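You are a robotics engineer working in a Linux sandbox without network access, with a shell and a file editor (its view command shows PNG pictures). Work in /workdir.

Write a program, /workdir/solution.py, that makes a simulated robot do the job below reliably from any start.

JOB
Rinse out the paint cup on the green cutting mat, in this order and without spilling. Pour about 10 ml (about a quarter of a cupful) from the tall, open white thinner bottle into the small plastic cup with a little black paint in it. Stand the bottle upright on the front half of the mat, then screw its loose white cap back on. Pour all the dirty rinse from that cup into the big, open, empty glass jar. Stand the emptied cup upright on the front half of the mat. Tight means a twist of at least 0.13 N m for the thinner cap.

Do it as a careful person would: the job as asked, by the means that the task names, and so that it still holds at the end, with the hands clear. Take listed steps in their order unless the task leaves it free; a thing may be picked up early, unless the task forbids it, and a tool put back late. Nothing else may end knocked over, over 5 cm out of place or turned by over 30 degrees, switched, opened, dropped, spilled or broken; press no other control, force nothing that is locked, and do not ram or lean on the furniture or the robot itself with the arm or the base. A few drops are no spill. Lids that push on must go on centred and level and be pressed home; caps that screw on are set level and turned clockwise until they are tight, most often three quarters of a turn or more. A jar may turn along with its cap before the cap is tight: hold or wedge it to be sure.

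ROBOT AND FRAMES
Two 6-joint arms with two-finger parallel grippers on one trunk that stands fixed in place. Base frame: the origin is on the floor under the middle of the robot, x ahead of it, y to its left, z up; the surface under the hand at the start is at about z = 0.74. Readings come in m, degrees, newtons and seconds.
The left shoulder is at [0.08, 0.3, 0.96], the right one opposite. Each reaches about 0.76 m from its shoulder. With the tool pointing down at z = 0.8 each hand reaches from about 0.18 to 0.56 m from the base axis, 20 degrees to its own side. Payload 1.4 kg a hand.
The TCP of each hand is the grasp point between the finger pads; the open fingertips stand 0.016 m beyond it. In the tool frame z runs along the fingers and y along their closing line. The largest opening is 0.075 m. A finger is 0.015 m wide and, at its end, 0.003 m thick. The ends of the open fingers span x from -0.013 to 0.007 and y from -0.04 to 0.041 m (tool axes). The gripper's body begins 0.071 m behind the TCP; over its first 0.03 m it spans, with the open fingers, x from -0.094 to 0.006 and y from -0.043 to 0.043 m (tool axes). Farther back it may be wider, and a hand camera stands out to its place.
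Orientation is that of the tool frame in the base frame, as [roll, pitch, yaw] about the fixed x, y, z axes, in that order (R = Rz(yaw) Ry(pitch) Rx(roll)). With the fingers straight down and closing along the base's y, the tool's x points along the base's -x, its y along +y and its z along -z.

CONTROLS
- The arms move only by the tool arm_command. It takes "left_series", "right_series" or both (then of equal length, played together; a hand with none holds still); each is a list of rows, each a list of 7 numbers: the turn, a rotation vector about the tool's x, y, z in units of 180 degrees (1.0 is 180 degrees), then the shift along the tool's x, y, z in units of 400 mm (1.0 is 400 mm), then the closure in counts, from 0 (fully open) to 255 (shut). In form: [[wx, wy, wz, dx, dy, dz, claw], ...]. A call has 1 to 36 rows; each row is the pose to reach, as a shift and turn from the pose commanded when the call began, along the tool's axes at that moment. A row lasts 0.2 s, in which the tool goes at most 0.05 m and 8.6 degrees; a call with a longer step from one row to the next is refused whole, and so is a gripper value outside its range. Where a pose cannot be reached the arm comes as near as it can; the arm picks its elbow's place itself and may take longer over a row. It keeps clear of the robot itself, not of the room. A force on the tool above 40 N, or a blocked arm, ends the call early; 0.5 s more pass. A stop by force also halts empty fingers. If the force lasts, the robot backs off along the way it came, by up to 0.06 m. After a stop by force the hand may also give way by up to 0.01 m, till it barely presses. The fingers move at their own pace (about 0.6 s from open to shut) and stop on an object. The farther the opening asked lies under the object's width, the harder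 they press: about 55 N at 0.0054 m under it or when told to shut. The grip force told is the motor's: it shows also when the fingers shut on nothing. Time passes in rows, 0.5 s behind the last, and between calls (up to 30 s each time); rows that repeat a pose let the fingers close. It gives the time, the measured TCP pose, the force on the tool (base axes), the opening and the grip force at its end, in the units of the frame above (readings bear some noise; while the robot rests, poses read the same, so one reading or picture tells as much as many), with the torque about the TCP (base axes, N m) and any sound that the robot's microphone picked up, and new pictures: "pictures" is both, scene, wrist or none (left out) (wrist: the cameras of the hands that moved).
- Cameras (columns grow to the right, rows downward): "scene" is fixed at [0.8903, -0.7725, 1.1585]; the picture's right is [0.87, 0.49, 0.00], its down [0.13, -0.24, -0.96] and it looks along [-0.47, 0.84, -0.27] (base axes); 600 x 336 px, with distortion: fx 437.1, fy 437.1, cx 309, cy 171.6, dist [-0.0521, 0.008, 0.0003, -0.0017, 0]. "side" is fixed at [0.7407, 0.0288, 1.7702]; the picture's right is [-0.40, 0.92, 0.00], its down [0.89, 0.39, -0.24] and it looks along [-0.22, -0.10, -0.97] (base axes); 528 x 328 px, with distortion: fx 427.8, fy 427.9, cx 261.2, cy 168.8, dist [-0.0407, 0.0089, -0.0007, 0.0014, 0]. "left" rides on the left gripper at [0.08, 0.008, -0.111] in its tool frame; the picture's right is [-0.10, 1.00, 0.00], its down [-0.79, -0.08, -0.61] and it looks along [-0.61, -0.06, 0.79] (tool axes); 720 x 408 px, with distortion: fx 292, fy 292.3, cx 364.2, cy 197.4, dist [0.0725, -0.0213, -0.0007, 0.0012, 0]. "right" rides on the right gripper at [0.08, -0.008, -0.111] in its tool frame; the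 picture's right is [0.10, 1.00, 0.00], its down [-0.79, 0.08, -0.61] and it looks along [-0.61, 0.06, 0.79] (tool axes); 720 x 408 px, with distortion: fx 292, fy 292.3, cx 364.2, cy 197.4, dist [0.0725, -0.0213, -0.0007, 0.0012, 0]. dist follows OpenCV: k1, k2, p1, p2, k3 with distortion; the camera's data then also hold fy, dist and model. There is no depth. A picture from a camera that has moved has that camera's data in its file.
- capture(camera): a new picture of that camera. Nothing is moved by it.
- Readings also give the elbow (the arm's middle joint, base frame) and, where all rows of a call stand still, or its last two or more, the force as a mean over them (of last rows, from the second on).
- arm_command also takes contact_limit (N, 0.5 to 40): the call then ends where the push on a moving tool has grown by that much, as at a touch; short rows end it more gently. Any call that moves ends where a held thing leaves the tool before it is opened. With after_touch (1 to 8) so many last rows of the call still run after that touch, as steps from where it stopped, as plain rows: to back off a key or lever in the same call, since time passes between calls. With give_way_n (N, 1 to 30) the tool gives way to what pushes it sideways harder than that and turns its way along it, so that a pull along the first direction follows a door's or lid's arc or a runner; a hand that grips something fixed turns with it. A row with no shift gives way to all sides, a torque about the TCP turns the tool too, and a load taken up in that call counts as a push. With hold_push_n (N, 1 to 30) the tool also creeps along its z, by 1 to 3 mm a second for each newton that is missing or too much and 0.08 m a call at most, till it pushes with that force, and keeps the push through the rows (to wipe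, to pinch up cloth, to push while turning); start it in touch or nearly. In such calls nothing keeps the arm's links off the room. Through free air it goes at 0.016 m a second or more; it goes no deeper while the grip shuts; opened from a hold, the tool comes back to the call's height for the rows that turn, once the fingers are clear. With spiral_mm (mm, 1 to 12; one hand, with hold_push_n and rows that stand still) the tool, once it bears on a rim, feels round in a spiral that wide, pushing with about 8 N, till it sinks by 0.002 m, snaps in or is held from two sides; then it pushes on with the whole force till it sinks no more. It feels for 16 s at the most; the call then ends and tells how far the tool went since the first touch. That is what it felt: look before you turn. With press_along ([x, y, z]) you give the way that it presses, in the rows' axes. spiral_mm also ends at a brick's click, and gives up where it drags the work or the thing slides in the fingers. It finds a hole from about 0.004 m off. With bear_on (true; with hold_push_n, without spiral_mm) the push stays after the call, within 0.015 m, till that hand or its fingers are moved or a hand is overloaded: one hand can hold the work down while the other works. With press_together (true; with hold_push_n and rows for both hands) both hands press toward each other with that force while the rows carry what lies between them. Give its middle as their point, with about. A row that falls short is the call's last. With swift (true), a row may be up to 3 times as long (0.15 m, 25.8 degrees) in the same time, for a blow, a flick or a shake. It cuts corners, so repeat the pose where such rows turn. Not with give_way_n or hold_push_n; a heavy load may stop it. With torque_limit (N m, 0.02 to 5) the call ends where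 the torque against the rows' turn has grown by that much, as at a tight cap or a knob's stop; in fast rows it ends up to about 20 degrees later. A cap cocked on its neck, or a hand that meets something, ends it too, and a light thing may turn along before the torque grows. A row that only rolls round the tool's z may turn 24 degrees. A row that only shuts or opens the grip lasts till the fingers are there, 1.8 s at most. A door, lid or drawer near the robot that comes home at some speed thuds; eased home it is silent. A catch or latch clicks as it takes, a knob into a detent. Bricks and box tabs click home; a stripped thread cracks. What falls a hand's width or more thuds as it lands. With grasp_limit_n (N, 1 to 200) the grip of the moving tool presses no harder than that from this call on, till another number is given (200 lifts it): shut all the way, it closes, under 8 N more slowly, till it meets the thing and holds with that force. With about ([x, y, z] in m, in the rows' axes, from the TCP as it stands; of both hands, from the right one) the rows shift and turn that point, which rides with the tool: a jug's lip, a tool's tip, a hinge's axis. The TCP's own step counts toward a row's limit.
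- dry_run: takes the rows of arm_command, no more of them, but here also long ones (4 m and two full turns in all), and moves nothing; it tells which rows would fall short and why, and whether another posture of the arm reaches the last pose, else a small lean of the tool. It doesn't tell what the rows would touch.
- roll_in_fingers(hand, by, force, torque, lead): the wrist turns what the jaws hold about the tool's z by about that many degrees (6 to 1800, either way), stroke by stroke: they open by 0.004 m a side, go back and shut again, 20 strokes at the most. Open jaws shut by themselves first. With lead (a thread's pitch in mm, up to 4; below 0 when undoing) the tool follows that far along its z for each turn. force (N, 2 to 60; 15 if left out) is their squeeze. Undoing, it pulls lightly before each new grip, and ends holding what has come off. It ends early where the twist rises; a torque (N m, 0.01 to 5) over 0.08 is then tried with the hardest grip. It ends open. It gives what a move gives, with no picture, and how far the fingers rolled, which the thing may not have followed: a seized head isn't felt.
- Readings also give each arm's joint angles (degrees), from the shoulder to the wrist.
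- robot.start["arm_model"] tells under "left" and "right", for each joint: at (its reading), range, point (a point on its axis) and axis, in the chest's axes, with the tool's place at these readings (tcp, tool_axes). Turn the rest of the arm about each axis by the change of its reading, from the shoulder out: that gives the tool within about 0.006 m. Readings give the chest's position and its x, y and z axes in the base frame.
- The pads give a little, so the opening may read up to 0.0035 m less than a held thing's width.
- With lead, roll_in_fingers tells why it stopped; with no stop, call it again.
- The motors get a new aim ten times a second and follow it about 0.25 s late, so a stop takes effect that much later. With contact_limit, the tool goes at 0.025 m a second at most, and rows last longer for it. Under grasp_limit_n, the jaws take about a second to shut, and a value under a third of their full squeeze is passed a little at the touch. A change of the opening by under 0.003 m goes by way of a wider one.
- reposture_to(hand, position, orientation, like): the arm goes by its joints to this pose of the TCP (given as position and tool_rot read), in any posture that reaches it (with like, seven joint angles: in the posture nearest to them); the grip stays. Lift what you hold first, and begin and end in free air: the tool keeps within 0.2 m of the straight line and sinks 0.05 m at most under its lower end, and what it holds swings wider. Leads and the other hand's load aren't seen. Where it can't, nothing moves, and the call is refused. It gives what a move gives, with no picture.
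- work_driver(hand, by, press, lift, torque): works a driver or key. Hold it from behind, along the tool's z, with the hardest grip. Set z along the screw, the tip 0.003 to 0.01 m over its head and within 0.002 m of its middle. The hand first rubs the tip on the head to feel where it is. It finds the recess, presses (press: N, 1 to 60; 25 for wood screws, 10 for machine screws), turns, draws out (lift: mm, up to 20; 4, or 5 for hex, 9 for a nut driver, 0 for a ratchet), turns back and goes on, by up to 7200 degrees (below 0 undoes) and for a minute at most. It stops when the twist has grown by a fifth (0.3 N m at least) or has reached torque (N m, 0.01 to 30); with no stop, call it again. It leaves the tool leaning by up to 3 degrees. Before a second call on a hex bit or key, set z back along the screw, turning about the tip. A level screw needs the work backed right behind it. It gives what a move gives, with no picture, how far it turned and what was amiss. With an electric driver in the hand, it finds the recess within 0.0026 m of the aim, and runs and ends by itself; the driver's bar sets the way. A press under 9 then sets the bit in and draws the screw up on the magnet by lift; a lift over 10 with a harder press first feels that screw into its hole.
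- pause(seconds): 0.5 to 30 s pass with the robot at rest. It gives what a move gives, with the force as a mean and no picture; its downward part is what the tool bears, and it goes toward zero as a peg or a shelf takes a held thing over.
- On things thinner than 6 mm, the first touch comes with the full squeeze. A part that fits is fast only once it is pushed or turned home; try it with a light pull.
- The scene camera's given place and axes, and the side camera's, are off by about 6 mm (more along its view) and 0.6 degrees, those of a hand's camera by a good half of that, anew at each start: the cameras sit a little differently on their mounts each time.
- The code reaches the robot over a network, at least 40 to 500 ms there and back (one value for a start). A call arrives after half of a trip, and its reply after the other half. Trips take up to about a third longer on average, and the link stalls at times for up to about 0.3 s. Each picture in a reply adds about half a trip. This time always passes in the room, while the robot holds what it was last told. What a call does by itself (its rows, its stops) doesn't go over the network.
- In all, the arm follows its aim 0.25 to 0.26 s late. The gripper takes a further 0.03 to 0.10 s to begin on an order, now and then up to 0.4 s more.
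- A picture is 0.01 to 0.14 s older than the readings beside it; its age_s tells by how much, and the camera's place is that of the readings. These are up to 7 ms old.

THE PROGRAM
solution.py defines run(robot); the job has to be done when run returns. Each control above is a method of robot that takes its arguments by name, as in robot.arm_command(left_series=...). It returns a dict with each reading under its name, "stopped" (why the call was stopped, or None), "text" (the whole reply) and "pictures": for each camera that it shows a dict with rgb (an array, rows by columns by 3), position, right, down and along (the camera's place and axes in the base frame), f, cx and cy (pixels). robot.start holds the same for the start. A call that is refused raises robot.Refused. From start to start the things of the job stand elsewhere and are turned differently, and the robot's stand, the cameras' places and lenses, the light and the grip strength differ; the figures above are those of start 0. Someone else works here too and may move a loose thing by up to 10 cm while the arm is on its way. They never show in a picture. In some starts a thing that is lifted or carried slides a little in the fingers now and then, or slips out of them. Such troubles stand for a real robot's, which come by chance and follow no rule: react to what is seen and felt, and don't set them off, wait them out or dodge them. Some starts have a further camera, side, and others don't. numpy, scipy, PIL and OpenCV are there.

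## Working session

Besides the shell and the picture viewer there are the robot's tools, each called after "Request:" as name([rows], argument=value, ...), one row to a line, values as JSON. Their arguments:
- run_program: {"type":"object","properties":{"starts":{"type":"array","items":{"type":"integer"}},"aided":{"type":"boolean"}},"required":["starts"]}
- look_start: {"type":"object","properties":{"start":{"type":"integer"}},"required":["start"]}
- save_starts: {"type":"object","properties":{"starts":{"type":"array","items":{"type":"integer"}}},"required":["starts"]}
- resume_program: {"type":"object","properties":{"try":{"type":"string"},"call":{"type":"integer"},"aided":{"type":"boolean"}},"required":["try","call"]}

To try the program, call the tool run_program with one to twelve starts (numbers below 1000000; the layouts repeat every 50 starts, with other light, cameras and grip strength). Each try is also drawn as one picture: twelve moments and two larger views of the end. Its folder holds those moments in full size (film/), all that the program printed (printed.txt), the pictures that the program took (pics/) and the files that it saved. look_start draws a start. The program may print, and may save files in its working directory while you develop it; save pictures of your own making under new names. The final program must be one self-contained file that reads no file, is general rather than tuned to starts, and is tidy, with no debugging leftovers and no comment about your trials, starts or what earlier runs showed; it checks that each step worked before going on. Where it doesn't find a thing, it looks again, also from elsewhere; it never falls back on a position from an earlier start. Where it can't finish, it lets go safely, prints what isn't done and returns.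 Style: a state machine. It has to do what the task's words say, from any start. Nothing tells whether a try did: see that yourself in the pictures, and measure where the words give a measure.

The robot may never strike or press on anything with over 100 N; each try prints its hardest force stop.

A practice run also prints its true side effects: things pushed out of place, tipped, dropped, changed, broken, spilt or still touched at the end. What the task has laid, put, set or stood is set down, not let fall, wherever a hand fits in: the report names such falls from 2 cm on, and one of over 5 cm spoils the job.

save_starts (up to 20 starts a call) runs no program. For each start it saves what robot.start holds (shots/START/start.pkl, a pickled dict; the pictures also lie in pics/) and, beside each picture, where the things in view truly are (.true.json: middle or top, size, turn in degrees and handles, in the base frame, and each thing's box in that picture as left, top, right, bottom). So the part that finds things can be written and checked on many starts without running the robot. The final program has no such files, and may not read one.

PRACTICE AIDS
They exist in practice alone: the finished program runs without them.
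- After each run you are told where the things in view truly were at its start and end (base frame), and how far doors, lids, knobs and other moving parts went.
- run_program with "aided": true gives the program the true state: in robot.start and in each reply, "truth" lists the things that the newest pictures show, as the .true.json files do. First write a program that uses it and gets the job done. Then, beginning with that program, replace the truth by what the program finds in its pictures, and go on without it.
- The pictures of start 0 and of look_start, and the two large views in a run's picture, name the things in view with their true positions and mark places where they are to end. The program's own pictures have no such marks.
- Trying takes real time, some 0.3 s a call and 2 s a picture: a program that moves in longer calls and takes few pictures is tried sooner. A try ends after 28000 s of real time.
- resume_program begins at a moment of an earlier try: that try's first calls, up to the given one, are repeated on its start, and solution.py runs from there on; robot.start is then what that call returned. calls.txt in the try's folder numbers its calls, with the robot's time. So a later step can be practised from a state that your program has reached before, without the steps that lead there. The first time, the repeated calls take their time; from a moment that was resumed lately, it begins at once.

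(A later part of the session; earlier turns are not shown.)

```bash
cd /workdir && ls && wc -l src/*.py dev/*.py && cat dev/mk.sh dev/log.py dev/e7.py dev/ed.py dev/h.py
```

```text
dev
ld.py
mont.py
pics
runs
shots
solution.py
src
start0
v
   121 src/a_base.py
   381 src/b_vision.py
   289 src/c_arm.py
   181 src/d_world.py
   349 src/e_plan.py
   532 src/f_job.py
    17 dev/e1.py
    25 dev/e2.py
    12 dev/e3.py
    22 dev/e4.py
     5 dev/e5.py
    23 dev/e6.py
     1 dev/e7.py
     8 dev/ed.py
    50 dev/exp.py
    13 dev/f1.py
    51 dev/f2.py
    37 dev/g1.py
    40 dev/g2.py
    10 dev/g3.py
    33 dev/g4.py
    32 dev/g5.py
    15 dev/g6.py
     9 dev/g7.py
     9 dev/g8.py
    71 dev/h.py
     3 dev/h1.py
     9 dev/h2.py
     9 dev/h3.py
     9 dev/h4.py
     9 dev/h5.py
    21 dev/h6.py
    14 dev/h7.py
    25 dev/h8.py
    19 dev/k1.py
    16 dev/k2.py
    26 dev/k3.py
    12 dev/k4.py
    24 dev/k5.py
    43 dev/k6.py
    38 dev/k7.py
    11 dev/k8.py
    23 dev/k9.py
    58 dev/kin.py
    26 dev/log.py
    24 dev/p1.py
    10 dev/p2.py
    19 dev/s1.py
  1481 dev/solution_010.py
  4265 total
#!/bin/bash
cd /workdir; cat src/[a-f]_*.py dev/log.py dev/${1:-e7}.py > solution.py; python3 -c "import ast;ast.parse(open('solution.py').read())"; date

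import pickle, traceback, time as _time
LOG = []
def _fmt(x):
    if isinstance(x, np.ndarray): return '[' + ' '.join(('%.2f' if np.abs(x).max() < 1 else '%.1f') % v for v in x.ravel()) + ']'
    if isinstance(x, (float, np.floating)): return '%.2f' % x
    return str(x)
def _pack(v):
    if isinstance(v, View): return dict(png=cv2.imencode('.png', v.rgb.astype(np.uint8))[1], matrix=v.matrix, dist=v.distortion, pose=v.pose, tool=v.tool, opening=v.opening)
    if isinstance(v, list): return [_pack(x) for x in v]
    return v
def note(*a, **k):
    text = ' '.join(_fmt(x) for x in a)
    LOG.append(dict(label=a[0], args=[tuple(x) if isinstance(x, tuple) else x for x in a[1:]], text=text, call=len(Spy.calls), **{n: _pack(v) for n, v in k.items()}))
class Spy:
    calls = []
    def __init__(s, r): s.r = r; s.start = r.start; s.Refused = r.Refused
    def __getattr__(s, n):
        def f(**k):
            r = getattr(s.r, n)(**k); Spy.calls.append((n, k, {a: b for a, b in r.items() if a != 'pictures'})); return r
        return f
def logged(main, robot):
    try: main(Spy(robot))
    except Exception: note('CRASH', traceback.format_exc()); print(traceback.format_exc()[-600:])
    pickle.dump(dict(log=LOG, calls=Spy.calls, start={a: b for a, b in robot.start.items() if a != 'pictures'}), open('data.pkl', 'wb'))
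    open('log.txt', 'w').write(''.join('%d c%d %s\n' % (i, l['call'], l['text']) for i, l in enumerate(LOG)))
def run(robot): logged(lambda r: Job(r).run(), robot)
def edit(f,*pairs):
    p='/workdir/'+f if '/' in f else __import__('glob').glob(f'/workdir/src/{f}_*.py')[0]; s=open(p).read()
    for pr in pairs:
        if len(pr)==2:
            assert pr[0] in s,('missing',pr[0][:60]); s=s.replace(*pr)
        else:
            i=s.index(pr[0]); j=s.index(pr[1],i+1) if pr[1] else len(s); s=s[:i]+pr[2]+s[j:]
    open(p,'w').write(s)
import sys; sys.path[:0]=['/workdir','/workdir/dev']
from mont import *
import time
for f in sorted(glob.glob('/workdir/src/[a-y]_*.py')): exec(compile(open(f).read(),f,'exec'))
np.set_printoptions(suppress=True,linewidth=200)
class Fake:
    class Refused(Exception): pass
    def __init__(s,start): s.start=start
S7=[0,1,2,3,7,8,14,20,27,31,36,43]
def tr(i):
    t={}
    for x in truth(i%50): t.setdefault(x['name'],np.array(x.get('centre',x.get('top'))))
    m=t['green cutting mat']
    return dict(mat=m[:2],bottle=t['thinner bottle'][:2],cup=t['paint cup'][:2],jar=t['waste jar'][:2],cap=m[:2]+(0.05,0.01),spare=m[:2]+(-0.014,0.095))
def survey(i,verbose=False):
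    d=pickle.load(open(f'/workdir/runs/007_start{i}/data.pkl','rb'))
    b=Body(Fake(d['start'])); views=[]
    for arm in b.arms:
        v=View(d['start']['pictures'][arm.side]); m=inverse(arm.tool)@v.pose
        arm.mount=fit_mount([r['pictures'][arm.side] for r in d['replies']],m)
        if verbose>1: print(arm.side,'mount',(twist_between(m,arm.mount)*([1000]*3+[57.3]*3)).round(1))
    for r in d['replies']:
        for arm in b.arms:
            arm.read(r); t0=arm.tool; v=b.look(arm,r['pictures'][arm.side]); v.side=arm.side; views.append(v)
            if verbose: print(arm.side,v.on_grid,v.dbg,(getattr(v,"slide",np.zeros(2))*1000).round(1),(twist_between(t0,arm.tool)*([1000]*3+[57.3]*3)).round(1), (arm.terms[BASE]*1000).round(1), np.degrees(arm.terms[OFFSET]).round(1))
    b.off=off_grid(b.origin-tr(i)['mat']-(0.0110,0.0207))
    return d,b,views
def u8(v): return np.ascontiguousarray(v.rgb.clip(0,255).astype(np.uint8))
def draw_shape(im,v,shape,frame,scale=1,org=(0,0),col=(255,0,0)):
    p,t=shape.edges(transform(inverse(frame),v.pose[:3,3])); px=v.project(transform(frame,p))
    for x,y in (px-org+0.5)*scale-0.5: cv2.circle(im,(int(round(x)),int(round(y))),1 if scale>2 else 0,col,-1)
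def crop(v,centre,half,size=320,shapes=(),flip=True):
    c=v.project(np.array(centre)); hp=int(half*v.matrix[0,0]/((centre-v.pose[:3,3])@v.pose[:3,2]))+1
    org=c.round().astype(int)-hp; s=size/(2*hp)
    im=np.pad(u8(v),((900,900),(900,900),(0,0)))[org[1]+900:org[1]+900+2*hp,org[0]+900:org[0]+900+2*hp]
    im=cv2.resize(im,(size,size),interpolation=cv2.INTER_CUBIC)
    for sh,fr in shapes: draw_shape(im,v,sh,fr,s,org)
    return im[::-1,::-1] if flip else im
def unpack(p):
    if isinstance(p,list): return [unpack(x) for x in p]
    v=View(dict(rgb=cv2.imdecode(p['png'],1),f=p['matrix'][0,0],fy=p['matrix'][1,1],cx=p['matrix'][0,2],cy=p['matrix'][1,2],dist=p['dist'],right=[1,0,0],down=[0,1,0],along=[0,0,1],position=np.zeros(3)))
    v.pose=p['pose']
    if p['tool'] is not None: v.attach(p['tool'],p['opening'])
    return v
def runlog(n,s): return pickle.load(open(f'/workdir/runs/{n:03d}_start{s}/data.pkl','rb'))
class Replay:
    class Refused(Exception): pass
    def __init__(s,n,st):
        s.dir=f'/workdir/runs/{n:03d}_start{st}'; d=runlog(n,st); s.calls=d['calls']; s.k=0
        s.start=d.get('start') or pickle.load(open(f'/workdir/runs/007_start{st}/data.pkl','rb'))['start']
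        s.groups=sorted({f.split('/')[-1][:3] for f in glob.glob(s.dir+'/pics/*.png')})
        if 'pictures' not in s.start: s.start['pictures']=s.pics()
        else: s.groups.pop(0)
    def pics(s):
        g=s.groups.pop(0)
        return {f.split('_')[-1][:-4]:dict(json.load(open(f[:-3]+'json')),rgb=cv2.imread(f)[...,::-1]) for f in glob.glob(f'{s.dir}/pics/{g}_*.png')}
    def __getattr__(s,n):
        def f(**k):
            if s.k>=len(s.calls): raise EOFError
            m,kk,r=s.calls[s.k]; s.k+=1; assert m==n,(m,n,s.k)
            return dict(r,pictures=s.pics() if n=='capture' or 'pictures' in kk else {})
        return f
def module_of(n,st):
    import types; m=types.ModuleType('sol'); exec(compile(open(f'/workdir/runs/{n:03d}_start{st}/solution.py').read(),'sol','exec'),m.__dict__); return m
def draw_support(v,shape,frame):
    im=u8(v); p,t=shape.edges(transform(inverse(frame),v.pose[:3,3])); p,t=transform(frame,p),t@frame[:3,:3].T
    seen=v.sees(p); px,nr=edge_pixels(v,p[seen],t[seen]); o,s=edge_candidates(v,px,nr,shape.kinds[seen],4); sup=(s*np.exp(-0.5*o**2)).max(1)
    for (x,y),q in zip(px,sup): cv2.circle(im,(int(round(x)),int(round(y))),1,(0,255,0) if q>0.5 else (255,255,0) if q>0.25 else (255,0,0),-1)
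    return im
def label(im,text):
    im=np.ascontiguousarray(im); cv2.putText(im,text,(2,14),0,0.5,(0,0,0),3); cv2.putText(im,text,(2,14),0,0.5,(255,255,0)); return im
```

```bash
cd /workdir && cat src/f_job.py
```

```text
# --------------------------------------------------------------------------- skills

# A hand this high passes over anything that stands on the mat.
SAFE_HEIGHT = 0.26


class Hands:
    """What the robot can do on the bench: look, take, tilt and put down."""

    def __init__(self, robot):
        self.body = Body(robot)
        self.bench = None
        self.pour = None

    def carrier(self, name):
        return next((arm for arm in self.body.arms if arm.held == name), None)

    def space(self, arm):
        other = self.body.other(arm)
        balls = Space(self.bench, other, {}, None, other.held, other.grip).balls(other.q[None], other.opening)
        return Space(self.bench, arm, self.bench.things, balls, arm.held, arm.grip)

    def travel(self, arm, goal, least_height=0.0):
        self.body.play({arm: arm.timed(self.space(arm).route(goal, least_height), 0.5 if arm.held else 1.0)})

    def park(self, arm, least_height=0.0):
        goal = rest_pose(arm, self.bench.middle)
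        if distance(arm.tool[:3, 3], goal[:3, 3]) > 0.02:
            self.travel(arm, goal, least_height)

    def settle(self, arm, goal, tolerance, away=0.008 * UP):
        """Ends near the goal. Joints stick, so each correction backs off and comes anew."""
        self.body.move(arm, goal, 0.2, rest=1)
        for _ in range(4):
            note("settle", (arm.tool - goal)[:3, 3] * 1000, np.degrees(twist_between(goal, arm.tool)[3:]))
            if distance(arm.tool[:3, 3], goal[:3, 3]) < tolerance:
                break
            self.body.follow(arm, through(arm.tool, shifted(goal, away), goal), 0.1, rest=1)

    def look(self, arm):
        view = self.body.look(arm)
        centres, radii = self.space(arm).other_balls
        view.obstruct(centres[0], radii)
        return view

    def lose(self, name):
        del self.bench.things[name]
        raise Setback(f"the {name} is no longer where it stood")

    def check(self, arm):
        """Takes a view, and makes sure that nothing in it has been moved."""
        view = self.look(arm)
        for name in self.bench.vanished(view):
            note("vanished", name, view=view, frame=self.bench.things[name])
            self.lose(name)
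        return view

    def confirm(self, arm, name, leniency=0.0):
        """Makes sure that the thing still stands where it was seen, and refines its place."""
        view = self.check(arm)
        frame, support = fit_shape([view], SHAPES[name], self.bench.things[name], 0.003, 0.0004 if view.on_grid else 0.002)
        note("confirm", name, view.on_grid, support, (frame - self.bench.things[name])[:3, 3] * 1000, view=view, frame=frame)
        if support < 0.43 - leniency:
            self.lose(name)
        self.bench.things[name] = standing(frame[:2, 3])
        return view

    def watch(self, arm, name, reach, elevation, heading):
        target = transform(self.bench.things[name], SHAPES[name].height / 3 * UP)
        self.travel(arm, decided(plan_look(self.space(arm), target, name, reach, elevation, heading), f"see the {name}"))
        return self.confirm(arm, name)

    def measure_grip(self, arm):
        """Finds how the held thing sits in the fingers now."""
        shape = SHAPES[arm.held]
        for _ in range(3):
            if not arm.still_holds:
                raise Setback(f"the {arm.held} has slipped out of the fingers")
            view, before = self.look(arm), arm.load
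            pivot = inverse(arm.grip)[2, 3]
            fits = [fit_shape([view], shape, before, 0.0015, 0.003, 1.5, pivot)]
            fits += [fit_shape([view], shape, before @ standing((0, 0), -slide), 0.003, 0.004, 5, pivot)
                     for slide in np.arange(0, 0.2 * shape.height, 0.007)]
            frame, support = max(fits, key=lambda fit: fit[1] + 0.06 * (fit is fits[0]))
            note("grip", arm.held, support, arm.opening * 1000, twist_between(arm.grip, inverse(arm.tool) @ frame) * ([1000] * 3 + [57.3] * 3), np.array([f[1] for f in fits]), view=view, frame=frame)
            if support > 0.38:
                arm.grip = inverse(arm.tool) @ frame
                if distance(transform(before, pivot * UP), transform(frame, pivot * UP)) < 0.008:
                    break
            self.body.wait(arm, 4)
        return view

    def grasp(self, reach, name, force):
        """Closes the fingers on a standing thing, looking on the way in that it is still there."""
        arm, shape = reach.arm, SHAPES[name]
        planned = self.bench.things[name][:3, 3]
        self.watch(arm, name, 0.26, 25 if shape is BOTTLE else 45, facing(reach.tool))
        self.travel(arm, reach.before)
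        self.confirm(arm, name)
        arm.way_out = reach.before
        self.settle(arm, shifted(reach.tool, self.bench.things[name][:3, 3] - planned), 0.003 if shape is BOTTLE else 0.002,
                    0.15 * (reach.before - reach.tool)[:3, 3])
        self.confirm(arm, name, leniency=0.1)
        self.close_on(arm, name, force)

    def close_on(self, arm, name, force):
        self.body.set_grip(arm, 0, force)
        note("grasped", name, arm.opening * 1000)
        if not -0.009 < arm.opening - 2 * SHAPES[name].radius < 0.004:
            raise Setback(f"the fingers did not close on the {name}")

    def take(self, reach, name):
        arm = reach.arm
        self.grasp(reach, name, GRASPS[name].force)
        grip = inverse(arm.tool) @ self.bench.things.pop(name)
        off_centre = transform(grip, inverse(grip)[2, 3] * UP)[1]
        arm.held, arm.grip, arm.width, arm.way_out = name, shifted(grip, (0, -off_centre, 0)), arm.opening, None
        arm.lift, arm.lift_point = WEIGHTS[name], transform(grip, SHAPES[name].height / 4 * UP)
        self.body.move(arm, shifted(arm.tool, CARRY_HEIGHT * UP), 0.2, rest=2)
        self.measure_grip(arm)
        self.check(self.body.other(arm))

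    def tilt(self, arm, tilt, pace, **options):
        now = tilt_of(arm.load)
        tilts = np.linspace(now, tilt, int(abs(tilt - now) / 5) + 2)[1:]
        self.body.follow(arm, [self.pour.at(each) @ inverse(arm.grip) for each in tilts], pace, **options)

    def let_go(self, arm):
        arm.held, arm.lift = None, 0.0
        if arm.claw:
            self.body.set_grip(arm, FULL_OPENING)
        way_out, arm.way_out = arm.way_out, None
        if way_out is not None:
            self.body.move(arm, way_out, 0.3)

    def put_down(self, arm, *prospects):
        body, name = self.body, arm.held
        self.check(body.other(arm))
        frame = decided(plan_site(self.space(arm), *prospects) or plan_site(self.space(arm)), f"stand the {name}")
        note("site", name, frame[:2, 3] * 1000)
        self.travel(arm, shifted(frame, 0.03 * UP) @ inverse(arm.grip))
        self.measure_grip(arm)
        for height, pace, lift in ((0.008, 0.15, arm.lift), (-0.002, 0.05, arm.lift), (-0.004, 0.02, 0.0)):
            arm.lift = lift
            body.move(arm, shifted(frame, height * UP) @ inverse(arm.grip), pace, learn=0.5 * (height > 0))
            note("down", (arm.load - frame)[:3, 3] * 1000, tilt_of(arm.load), arm.force)
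        if arm.load[2, 3] > 0.012 or tilt_of(arm.load) > 8:
            raise Setback(f"the {name} does not come to stand on the mat")
        self.bench.things[name] = standing(arm.load[:2, 3])
        arm.way_out = backed_off(frame @ inverse(arm.grip), GRASPS[name])
        self.let_go(arm)
        self.confirm(arm, name)
        self.park(arm)


# --------------------------------------------------------------------------- the job

DOSE, LEAST_DOSE = 9.6, 8.0  # ml
TIGHTENING_TORQUE = 0.2  # N m
# Pairs of viewpoints for a survey: how far to the hand's own side it aims, how far it turns inward, its elevation.
VIEWPOINTS = (((0.13, 0, 48), (0.08, 40, 52)), ((0.18, -10, 58), (-0.05, 50, 46)), ((0.0, 20, 62), (-0.12, 35, 40)))


class Job(Hands):
    """The state machine. Each state is a method that returns the next state."""

    MOST_SETBACKS, MOST_STATES = 12, 70

    def __init__(self, robot):
        super().__init__(robot)
        self.paint = None
        self.poured = self.cap_on = self.cap_tight = self.emptied = False
        self.capping = self.cup_place = None
        self.setbacks = 0

    def run(self):
        state = self.first_survey
        for _ in range(self.MOST_STATES):
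            note("STATE", state.__name__, _time.process_time())
            try:
                state = state()
            except Setback as setback:
                print(f"{state.__name__}: {setback}")
                note("SETBACK", setback)
                self.setbacks += 1
                state = self.recover if self.bench and self.setbacks < self.MOST_SETBACKS else None
            if state is None:
                break
        self.finish()

    def in_place(self, name):
        return bool(self.bench) and name in self.bench.things and self.bench.on_front_half(self.bench.things[name][:3, 3])

    def next_step(self):
        if self.carrier("bottle"):
            return self.stand_bottle if self.poured else self.pour_thinner
        if self.carrier("cap"):
            return self.steady_bottle
        if self.carrier("cup"):
            return self.empty_cup if self.cap_tight and not self.emptied else self.stand_cup
        if not (self.poured and self.in_place("bottle")):
            return self.take_bottle
        if not self.cap_tight:
            return self.steady_bottle if self.cap_on else self.take_cap
        return self.inspect if self.emptied and self.in_place("cup") else self.take_cup

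    # Plans for the steps, with whichever arm suits, for things that stand as given.

    def by_either_arm(self, things, first, plan):
        arms = first, self.body.other(first)
        return first_choice(plan(Space(self.bench, arm, things), other) for arm, other in (arms, arms[::-1]))

    def plan_filling(self, things):
        return self.by_either_arm(things, self.body.left, lambda space, other: plan_take_and_pour(space, "bottle", "cup", other))

    def plan_closing(self, things):
        return self.by_either_arm(things, self.body.right, plan_take_cap if "cap" in things else
                                  lambda space, other: first_choice(plan_capping(space, other, GRASPS["cap"].pitches)))

    def plan_emptying(self, things):
        things = {name: frame for name, frame in things.items() if name != "cap"}
        return self.by_either_arm(things, self.body.right, lambda space, other: plan_take_and_pour(space, "cup", "jar", other))

    def plan_shifting(self, name):
        return self.by_either_arm(self.bench.things, self.body.left, lambda space, _: plan_grasp(space, name, GRASPS[name]))

    # The states.

    def first_survey(self):
        """Calibrates both arms on the mat's grid and finds the things."""
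        body = self.body
        views = {name: View(picture) for name, picture in body.robot.start["pictures"].items()}
        for arm in body.arms:
            views[arm.side].attach(views[arm.side].pose @ inverse(arm.mount), arm.opening)
        self.bench = Bench(*mat_bounds(views.values()))
        replies = [body.play({arm: arm.timed(arm.solve(look_pose(arm, *self.viewpoint(arm, *each)))[0], 1) for arm in body.arms},
                             rest=1, pictures="wrist") for each in VIEWPOINTS[0]]
        views = []
        for arm in body.arms:
            arm.mount = fit_mount([reply["pictures"][arm.side] for reply in replies], arm.mount)
            for reply in replies:
                arm.read(reply)
                views.append(body.look(arm, reply["pictures"][arm.side]))
        self.take_stock(views)
        for arm in body.arms:
            self.park(arm)
        return self.next_step()

    def viewpoint(self, arm, aside, inward, elevation):
        side = np.sign(arm.points[0, 1])
        return self.bench.middle + (0, side * aside, 0), 0.42, elevation, -side * inward

    def take_stock(self, views):
        bench, views = self.bench, [view for view in views if view.on_grid]
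        if len(views) < 2:
            raise Setback("the mat's grid is not seen")
        names = [name for name in SHAPES if not (self.carrier(name) or name == "cap" and self.cap_on)]
        hands_free = not any(arm.held for arm in self.body.arms)
        if not bench.things:
            bench.low, bench.high = mat_bounds(views)
        bench.take_stock(views, names, self.cup_place if self.emptied else None)
        if hands_free:
            bench.map_clutter(views)
        note("things", *[x for k, v in self.bench.things.items() for x in (k, v[:2, 3] * 1000)], view=views, things=dict(bench.things), bounds=(bench.low, bench.high))
        for name in names:
            if name not in bench.things and name != "spare cup":
                raise Setback(f"the {name} is not seen")

    def recover(self):
        """Stops any flow, draws the empty hands back and rights what is still held."""
        arms = sorted(self.body.arms, key=lambda arm: -arm.tool[2, 3])
        for arm in arms:
            if arm.held == "cup":
                self.cup_place = arm.load[:3, 3]
            if arm.still_holds and arm.held != "cap" and tilt_of(arm.load) > READY_TILT + 5:
                self.tilt(arm, READY_TILT, 0.6)
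        for arm in arms:
            if not arm.still_holds:
                self.let_go(arm)
                self.park(arm, SAFE_HEIGHT)
        for arm in arms:
            if arm.held and arm.held != "cap" and self.pour and tilt_of(arm.load) > 15:
                self.tilt(arm, 0, 0.6)
        return self.survey

    def survey(self):
        """Finds the things anew with the free hands; each survey looks from other places than the last."""
        views = []
        for arm in (arm for arm in self.body.arms if not arm.held):
            views.append(self.look(arm))
            for each in VIEWPOINTS[(self.setbacks - bool(self.body.origin is not None)) % len(VIEWPOINTS)]:
                target, *outlook = self.viewpoint(arm, *each)
                if choice := plan_look(self.space(arm), target, None, *outlook):
                    self.travel(arm, choice.value, SAFE_HEIGHT)
                    views.append(self.look(arm))
            self.park(arm, SAFE_HEIGHT)
        self.take_stock(views)
        return self.next_step()

    def take_bottle(self):
        plan = self.plan_shifting("bottle") if self.poured else self.plan_filling(self.bench.things)
        if not plan and not self.poured:
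            return self.take_cup
        self.take(decided(plan, "take the bottle"), "bottle")
        return self.next_step()

    def pour_thinner(self):
        arm = self.carrier("bottle")
        watcher = self.body.other(arm)
        plan = plan_pour(self.space(arm), "cup", watcher)
        if not plan:
            return self.stand_bottle
        self.pour = plan.value
        self.travel(arm, self.pour.at(0) @ inverse(arm.grip), arm.tool[2, 3] - arm.load[2, 3] + CARRY_HEIGHT)
        self.tilt(arm, READY_TILT, 0.6)
        self.measure_grip(arm)
        self.travel(watcher, decided(plan_watch(self.space(watcher), self.space(arm), self.pour), "watch the cup"))
        view = self.confirm(watcher, "cup")
        self.pour = self.pour._replace(place=self.bench.things["cup"][:3, 3])
        if self.paint is None:
            self.paint = liquid_in(view, self.bench.things["cup"])
        note("pour", self.pour[3:], self.paint)
        self.tilt(arm, 72, 0.4)
        tilt = 76
        for _ in range(4):
            amount = self.thinner_in_cup(watcher)
            if amount > LEAST_DOSE:
                break
            self.measure_grip(arm)
            tilt = self.trickle(arm, watcher, tilt, amount) - 1.5
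            self.tilt(arm, 72, 0.6, rest=5)
        else:
            raise Setback("too little thinner has run into the cup")
        self.poured = True
        self.tilt(arm, READY_TILT, 0.6)
        self.park(watcher)
        self.tilt(arm, 0, 0.6)
        self.measure_grip(arm)
        return self.next_step()

    def thinner_in_cup(self, watcher):
        view = self.check(watcher)
        note("level", Spy.calls[-2][2].get("time"), tilt_of(self.body.other(watcher).load), liquid_in(view, self.bench.things["cup"]) - self.paint, view=view, frame=self.bench.things["cup"], bottle=self.body.other(watcher).load)
        return liquid_in(view, self.bench.things["cup"]) - self.paint

    def trickle(self, arm, watcher, tilt, amount):
        """Tilts on, just enough to keep a thin stream running, until the dose is about to be reached."""
        while tilt < 91:
            self.tilt(arm, tilt, 0.2, learn=0.3)
            before, amount = amount, self.thinner_in_cup(watcher)
            if max(amount, 2 * amount - before) > DOSE:
                return tilt
            if amount - before < 0.7:
                tilt += max(0.45, (84 - tilt) / 3)
        raise Setback("no thinner is seen running into the cup")

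    def stand_bottle(self):
        prospects = [] if self.cap_tight else [self.plan_closing]
        unhindered = not self.emptied and self.plan_emptying(self.bench.things)

        def leaves_cup_free(things):
            plan = self.plan_emptying(things)
            return Choice(AMPLE_ROOM - unhindered.merit + plan.merit if plan else 0, None)

        if unhindered:
            prospects.append(leaves_cup_free)
        self.put_down(self.carrier("bottle"), *(prospects if self.poured else [self.plan_filling]))
        return self.next_step()

    def take_cap(self):
        plan = self.plan_closing(self.bench.things)
        if not plan:
            return self.take_bottle
        self.take(plan.value, "cap")
        return self.next_step()

    def steady_bottle(self):
        """One hand goes over the neck, and the other holds the bottle so that it cannot turn."""
        things, arm = self.bench.things, self.carrier("cap")
        if arm:
            pitch = tilt_of(inverse(arm.grip)) - 90
            plan = first_choice(plan_capping(Space(self.bench, arm, things), self.body.other(arm), [pitch]))
        else:
            plan = self.plan_closing(things)
        if not (plan and self.in_place("bottle")):
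            if arm:
                self.put_down(arm)
            return self.take_bottle
        self.capping = arm, pitch, heading, hold = plan.value
        self.travel(arm, stroke_pose(things["bottle"][:3, 3], heading - STROKE, pitch, 0.045), CAP_HOVER + 0.03)
        self.grasp(hold, "bottle", STEADYING.force)
        self.find_neck()
        return self.tighten_cap if self.cap_on else self.set_cap_on

    def find_neck(self):
        arm, pitch, heading, _ = self.capping
        frame, views = self.bench.things["bottle"], []
        for turn in (STROKE, 0):
            self.body.move(arm, stroke_pose(frame[:3, 3], heading - turn, pitch, 0.033), 0.6)
            views.append(self.measure_grip(arm) if arm.held else self.look(arm))
        frame, _ = fit_shape(views, BOTTLE, frame, 0.003)
        shape, height, play = (CAP, (CAP_SET + CAP_HOME) / 2, 0.002) if self.cap_on else (NECK, 0, 0.0005)
        found, support = fit_shape(views, shape, shifted(frame, height * UP), 0.0015, play)
        note("neck", support, (frame - self.bench.things["bottle"])[:3, 3] * 1000, (found - frame)[:3, 3] * 1000, [v.on_grid for v in views], view=views, frame=found)
        if support < 0.4:
            self.cap_on = False
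            raise Setback("the top of the bottle does not look as it should")
        self.bench.things["bottle"] = standing(found[:2, 3])

    def set_cap_on(self):
        """Lowers the cap, level, until it is felt to go down over the neck, and starts it on its thread."""
        body, arm, heading = self.body, self.capping.arm, self.capping.heading
        neck, release = self.bench.things["bottle"][:3, 3], inverse(arm.grip)

        def tool(place, height, turn=0):
            return pose(about_z(heading - turn - facing(release)), place + height * UP) @ release

        for place in (neck, *(neck + 0.0025 * RING[::3] @ about_z(heading).T)):
            self.settle(arm, tool(place, BOTTLE.height + 0.005), 0.0012)
            body.move(arm, tool(place, CAP_SET), 0.04, learn=0)
            arm.lift = -3
            body.move(arm, tool(place, CAP_SET - 0.001), 0.04, learn=0)
            note("seat", (arm.load[:3, 3] - neck) * 1000, tilt_of(arm.load), arm.force, view=body.look(arm), frame=arm.load)
            if arm.load[2, 3] < CAP_SET + 0.003:
                turns = [tool(neck, CAP_SET - 0.002, turn) for turn in range(0, STROKE + 1, 5)]
                if self.turn_cap(turns[1:]):
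                    arm.lift = 0.0
                    body.move(arm, tool(neck, CAP_SET, STROKE), 0.1, learn=0)
                    self.cap_on, arm.held = True, None
                    return self.tighten_cap
                body.move(arm, turns[0], 0.5, learn=0)
            arm.lift = 0.0
            body.move(arm, tool(place, CAP_HOVER), 0.15, learn=0)
            self.measure_grip(arm)
            release = inverse(arm.grip)
        raise Setback("the cap does not go onto the neck")

    def turn_cap(self, tools):
        """Makes one stroke; tells whether the cap went along freely."""
        try:
            self.body.follow(self.capping.arm, tools, 0.7, learn=0, torque_limit=TIGHTENING_TORQUE)
        except Stop as stop:
            note("stop", stop, Spy.calls[-1][2]["text"][-300:], self.capping.heading - facing(self.capping.arm.tool), self.capping.arm.torque, self.capping.hold.arm.torque)
            if "torque" not in str(stop):
                raise
            return False
        note("stroke", (transform(self.capping.arm.tool, GRASPS["cap"].point) - self.bench.things["bottle"][:3, 3]) * 1000, self.capping.arm.torque, self.capping.hold.arm.torque)
        return True

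    def tighten_cap(self):
        """Turns the cap stroke by stroke until it has withstood the tightening torque twice running."""
        body, (arm, pitch, heading, hold) = self.body, self.capping
        neck = self.bench.things["bottle"][:3, 3]
        stroke = [stroke_pose(neck, heading - turn, pitch) for turn in range(0, STROKE + 1, 5)]
        free = []
        while free[-2:] != [False, False]:
            if len(free) > 12:
                raise Setback("the cap does not become tight")
            body.set_grip(arm, 0.045)
            body.follow(arm, straight(arm.tool, stroke[0], GRASPS["cap"].point))
            self.settle(arm, stroke[0], 0.002)
            self.close_on(arm, "cap", GRASPS["cap"].force)
            free.append(self.turn_cap(stroke[1:]))
        arm.way_out = shifted(arm.tool, 0.03 * UP)
        self.let_go(arm)
        view = self.look(arm)
        bottle, _ = fit_shape([view], BOTTLE, standing(neck), 0.002)
        cap, support = fit_shape([view], CAP, shifted(bottle, CAP_HOME * UP), 0.0005, 0.002, 3)
        note("capped", support, (cap - bottle)[:3, 3] * 1000, tilt_of(cap), view=view, frame=cap)
        self.cap_tight = True
        self.let_go(hold.arm)
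        for each in (arm, hold.arm):
            self.park(each)
        return self.next_step()

    def take_cup(self):
        plan = self.cap_tight and not self.emptied and self.plan_emptying(self.bench.things)
        self.take(decided(plan or self.plan_shifting("cup"), "take the cup"), "cup")
        return self.next_step()

    def empty_cup(self):
        arm = self.carrier("cup")
        plan = plan_pour(self.space(arm), "jar", self.body.other(arm))
        if not plan:
            return self.stand_cup
        self.pour = plan.value
        self.travel(arm, self.pour.at(0) @ inverse(arm.grip))
        self.measure_grip(arm)
        self.confirm(arm, "jar")
        self.pour = self.pour._replace(place=self.bench.things["jar"][:3, 3])
        for tilt, pace, rest in ((35, 0.5, 0), (65, 0.2, 0), (108, 0.3, 12)):
            self.tilt(arm, tilt, pace, rest=rest)
            self.measure_grip(arm)
        self.tilt(arm, 0, 0.7)
        self.emptied = True
        return self.next_step()

    def stand_cup(self):
        arm = self.carrier("cup")
        prospects = [] if self.emptied else [self.plan_emptying if self.poured else self.plan_filling]
        self.put_down(arm, *prospects)
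        self.cup_place = self.bench.things["cup"][:3, 3]
        return self.next_step()

    def inspect(self):
        """Looks into the cup, and that all still stands where it was put."""
        place = self.bench.things["cup"][:3, 3]
        arm = min(self.body.arms, key=lambda arm: distance(arm.points[0], place))
        view = self.watch(arm, "cup", 0.22, 55, bearing(arm, place))
        note("left", liquid_in(view, self.bench.things["cup"]), bottom_brightness([view], self.bench.things["cup"]), view=view, frame=self.bench.things["cup"])
        self.park(arm)
        for arm in self.body.arms:
            self.check(arm)
        return None

    def finish(self):
        """Puts down what is still held, draws the hands back and tells what is not done."""
        for arm in sorted(self.body.arms, key=lambda arm: (arm.still_holds, -arm.tool[2, 3])) if self.bench else ():
            try:
                if arm.still_holds:
                    self.put_down(arm)
                self.let_go(arm)
                self.park(arm, SAFE_HEIGHT)
            except Setback as setback:
                print(f"The {arm.side} hand stays where it is: {setback}")
        steps = {"pouring the thinner": self.poured, "standing the bottle": self.poured and self.in_place("bottle"),
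                 "screwing the cap on": self.cap_tight, "emptying the cup": self.emptied,
                 "standing the cup": self.emptied and self.in_place("cup")}
        undone = [step for step, done in steps.items() if not done]
        print("Not done: " + ", ".join(undone) if undone else "All steps are done.")
```

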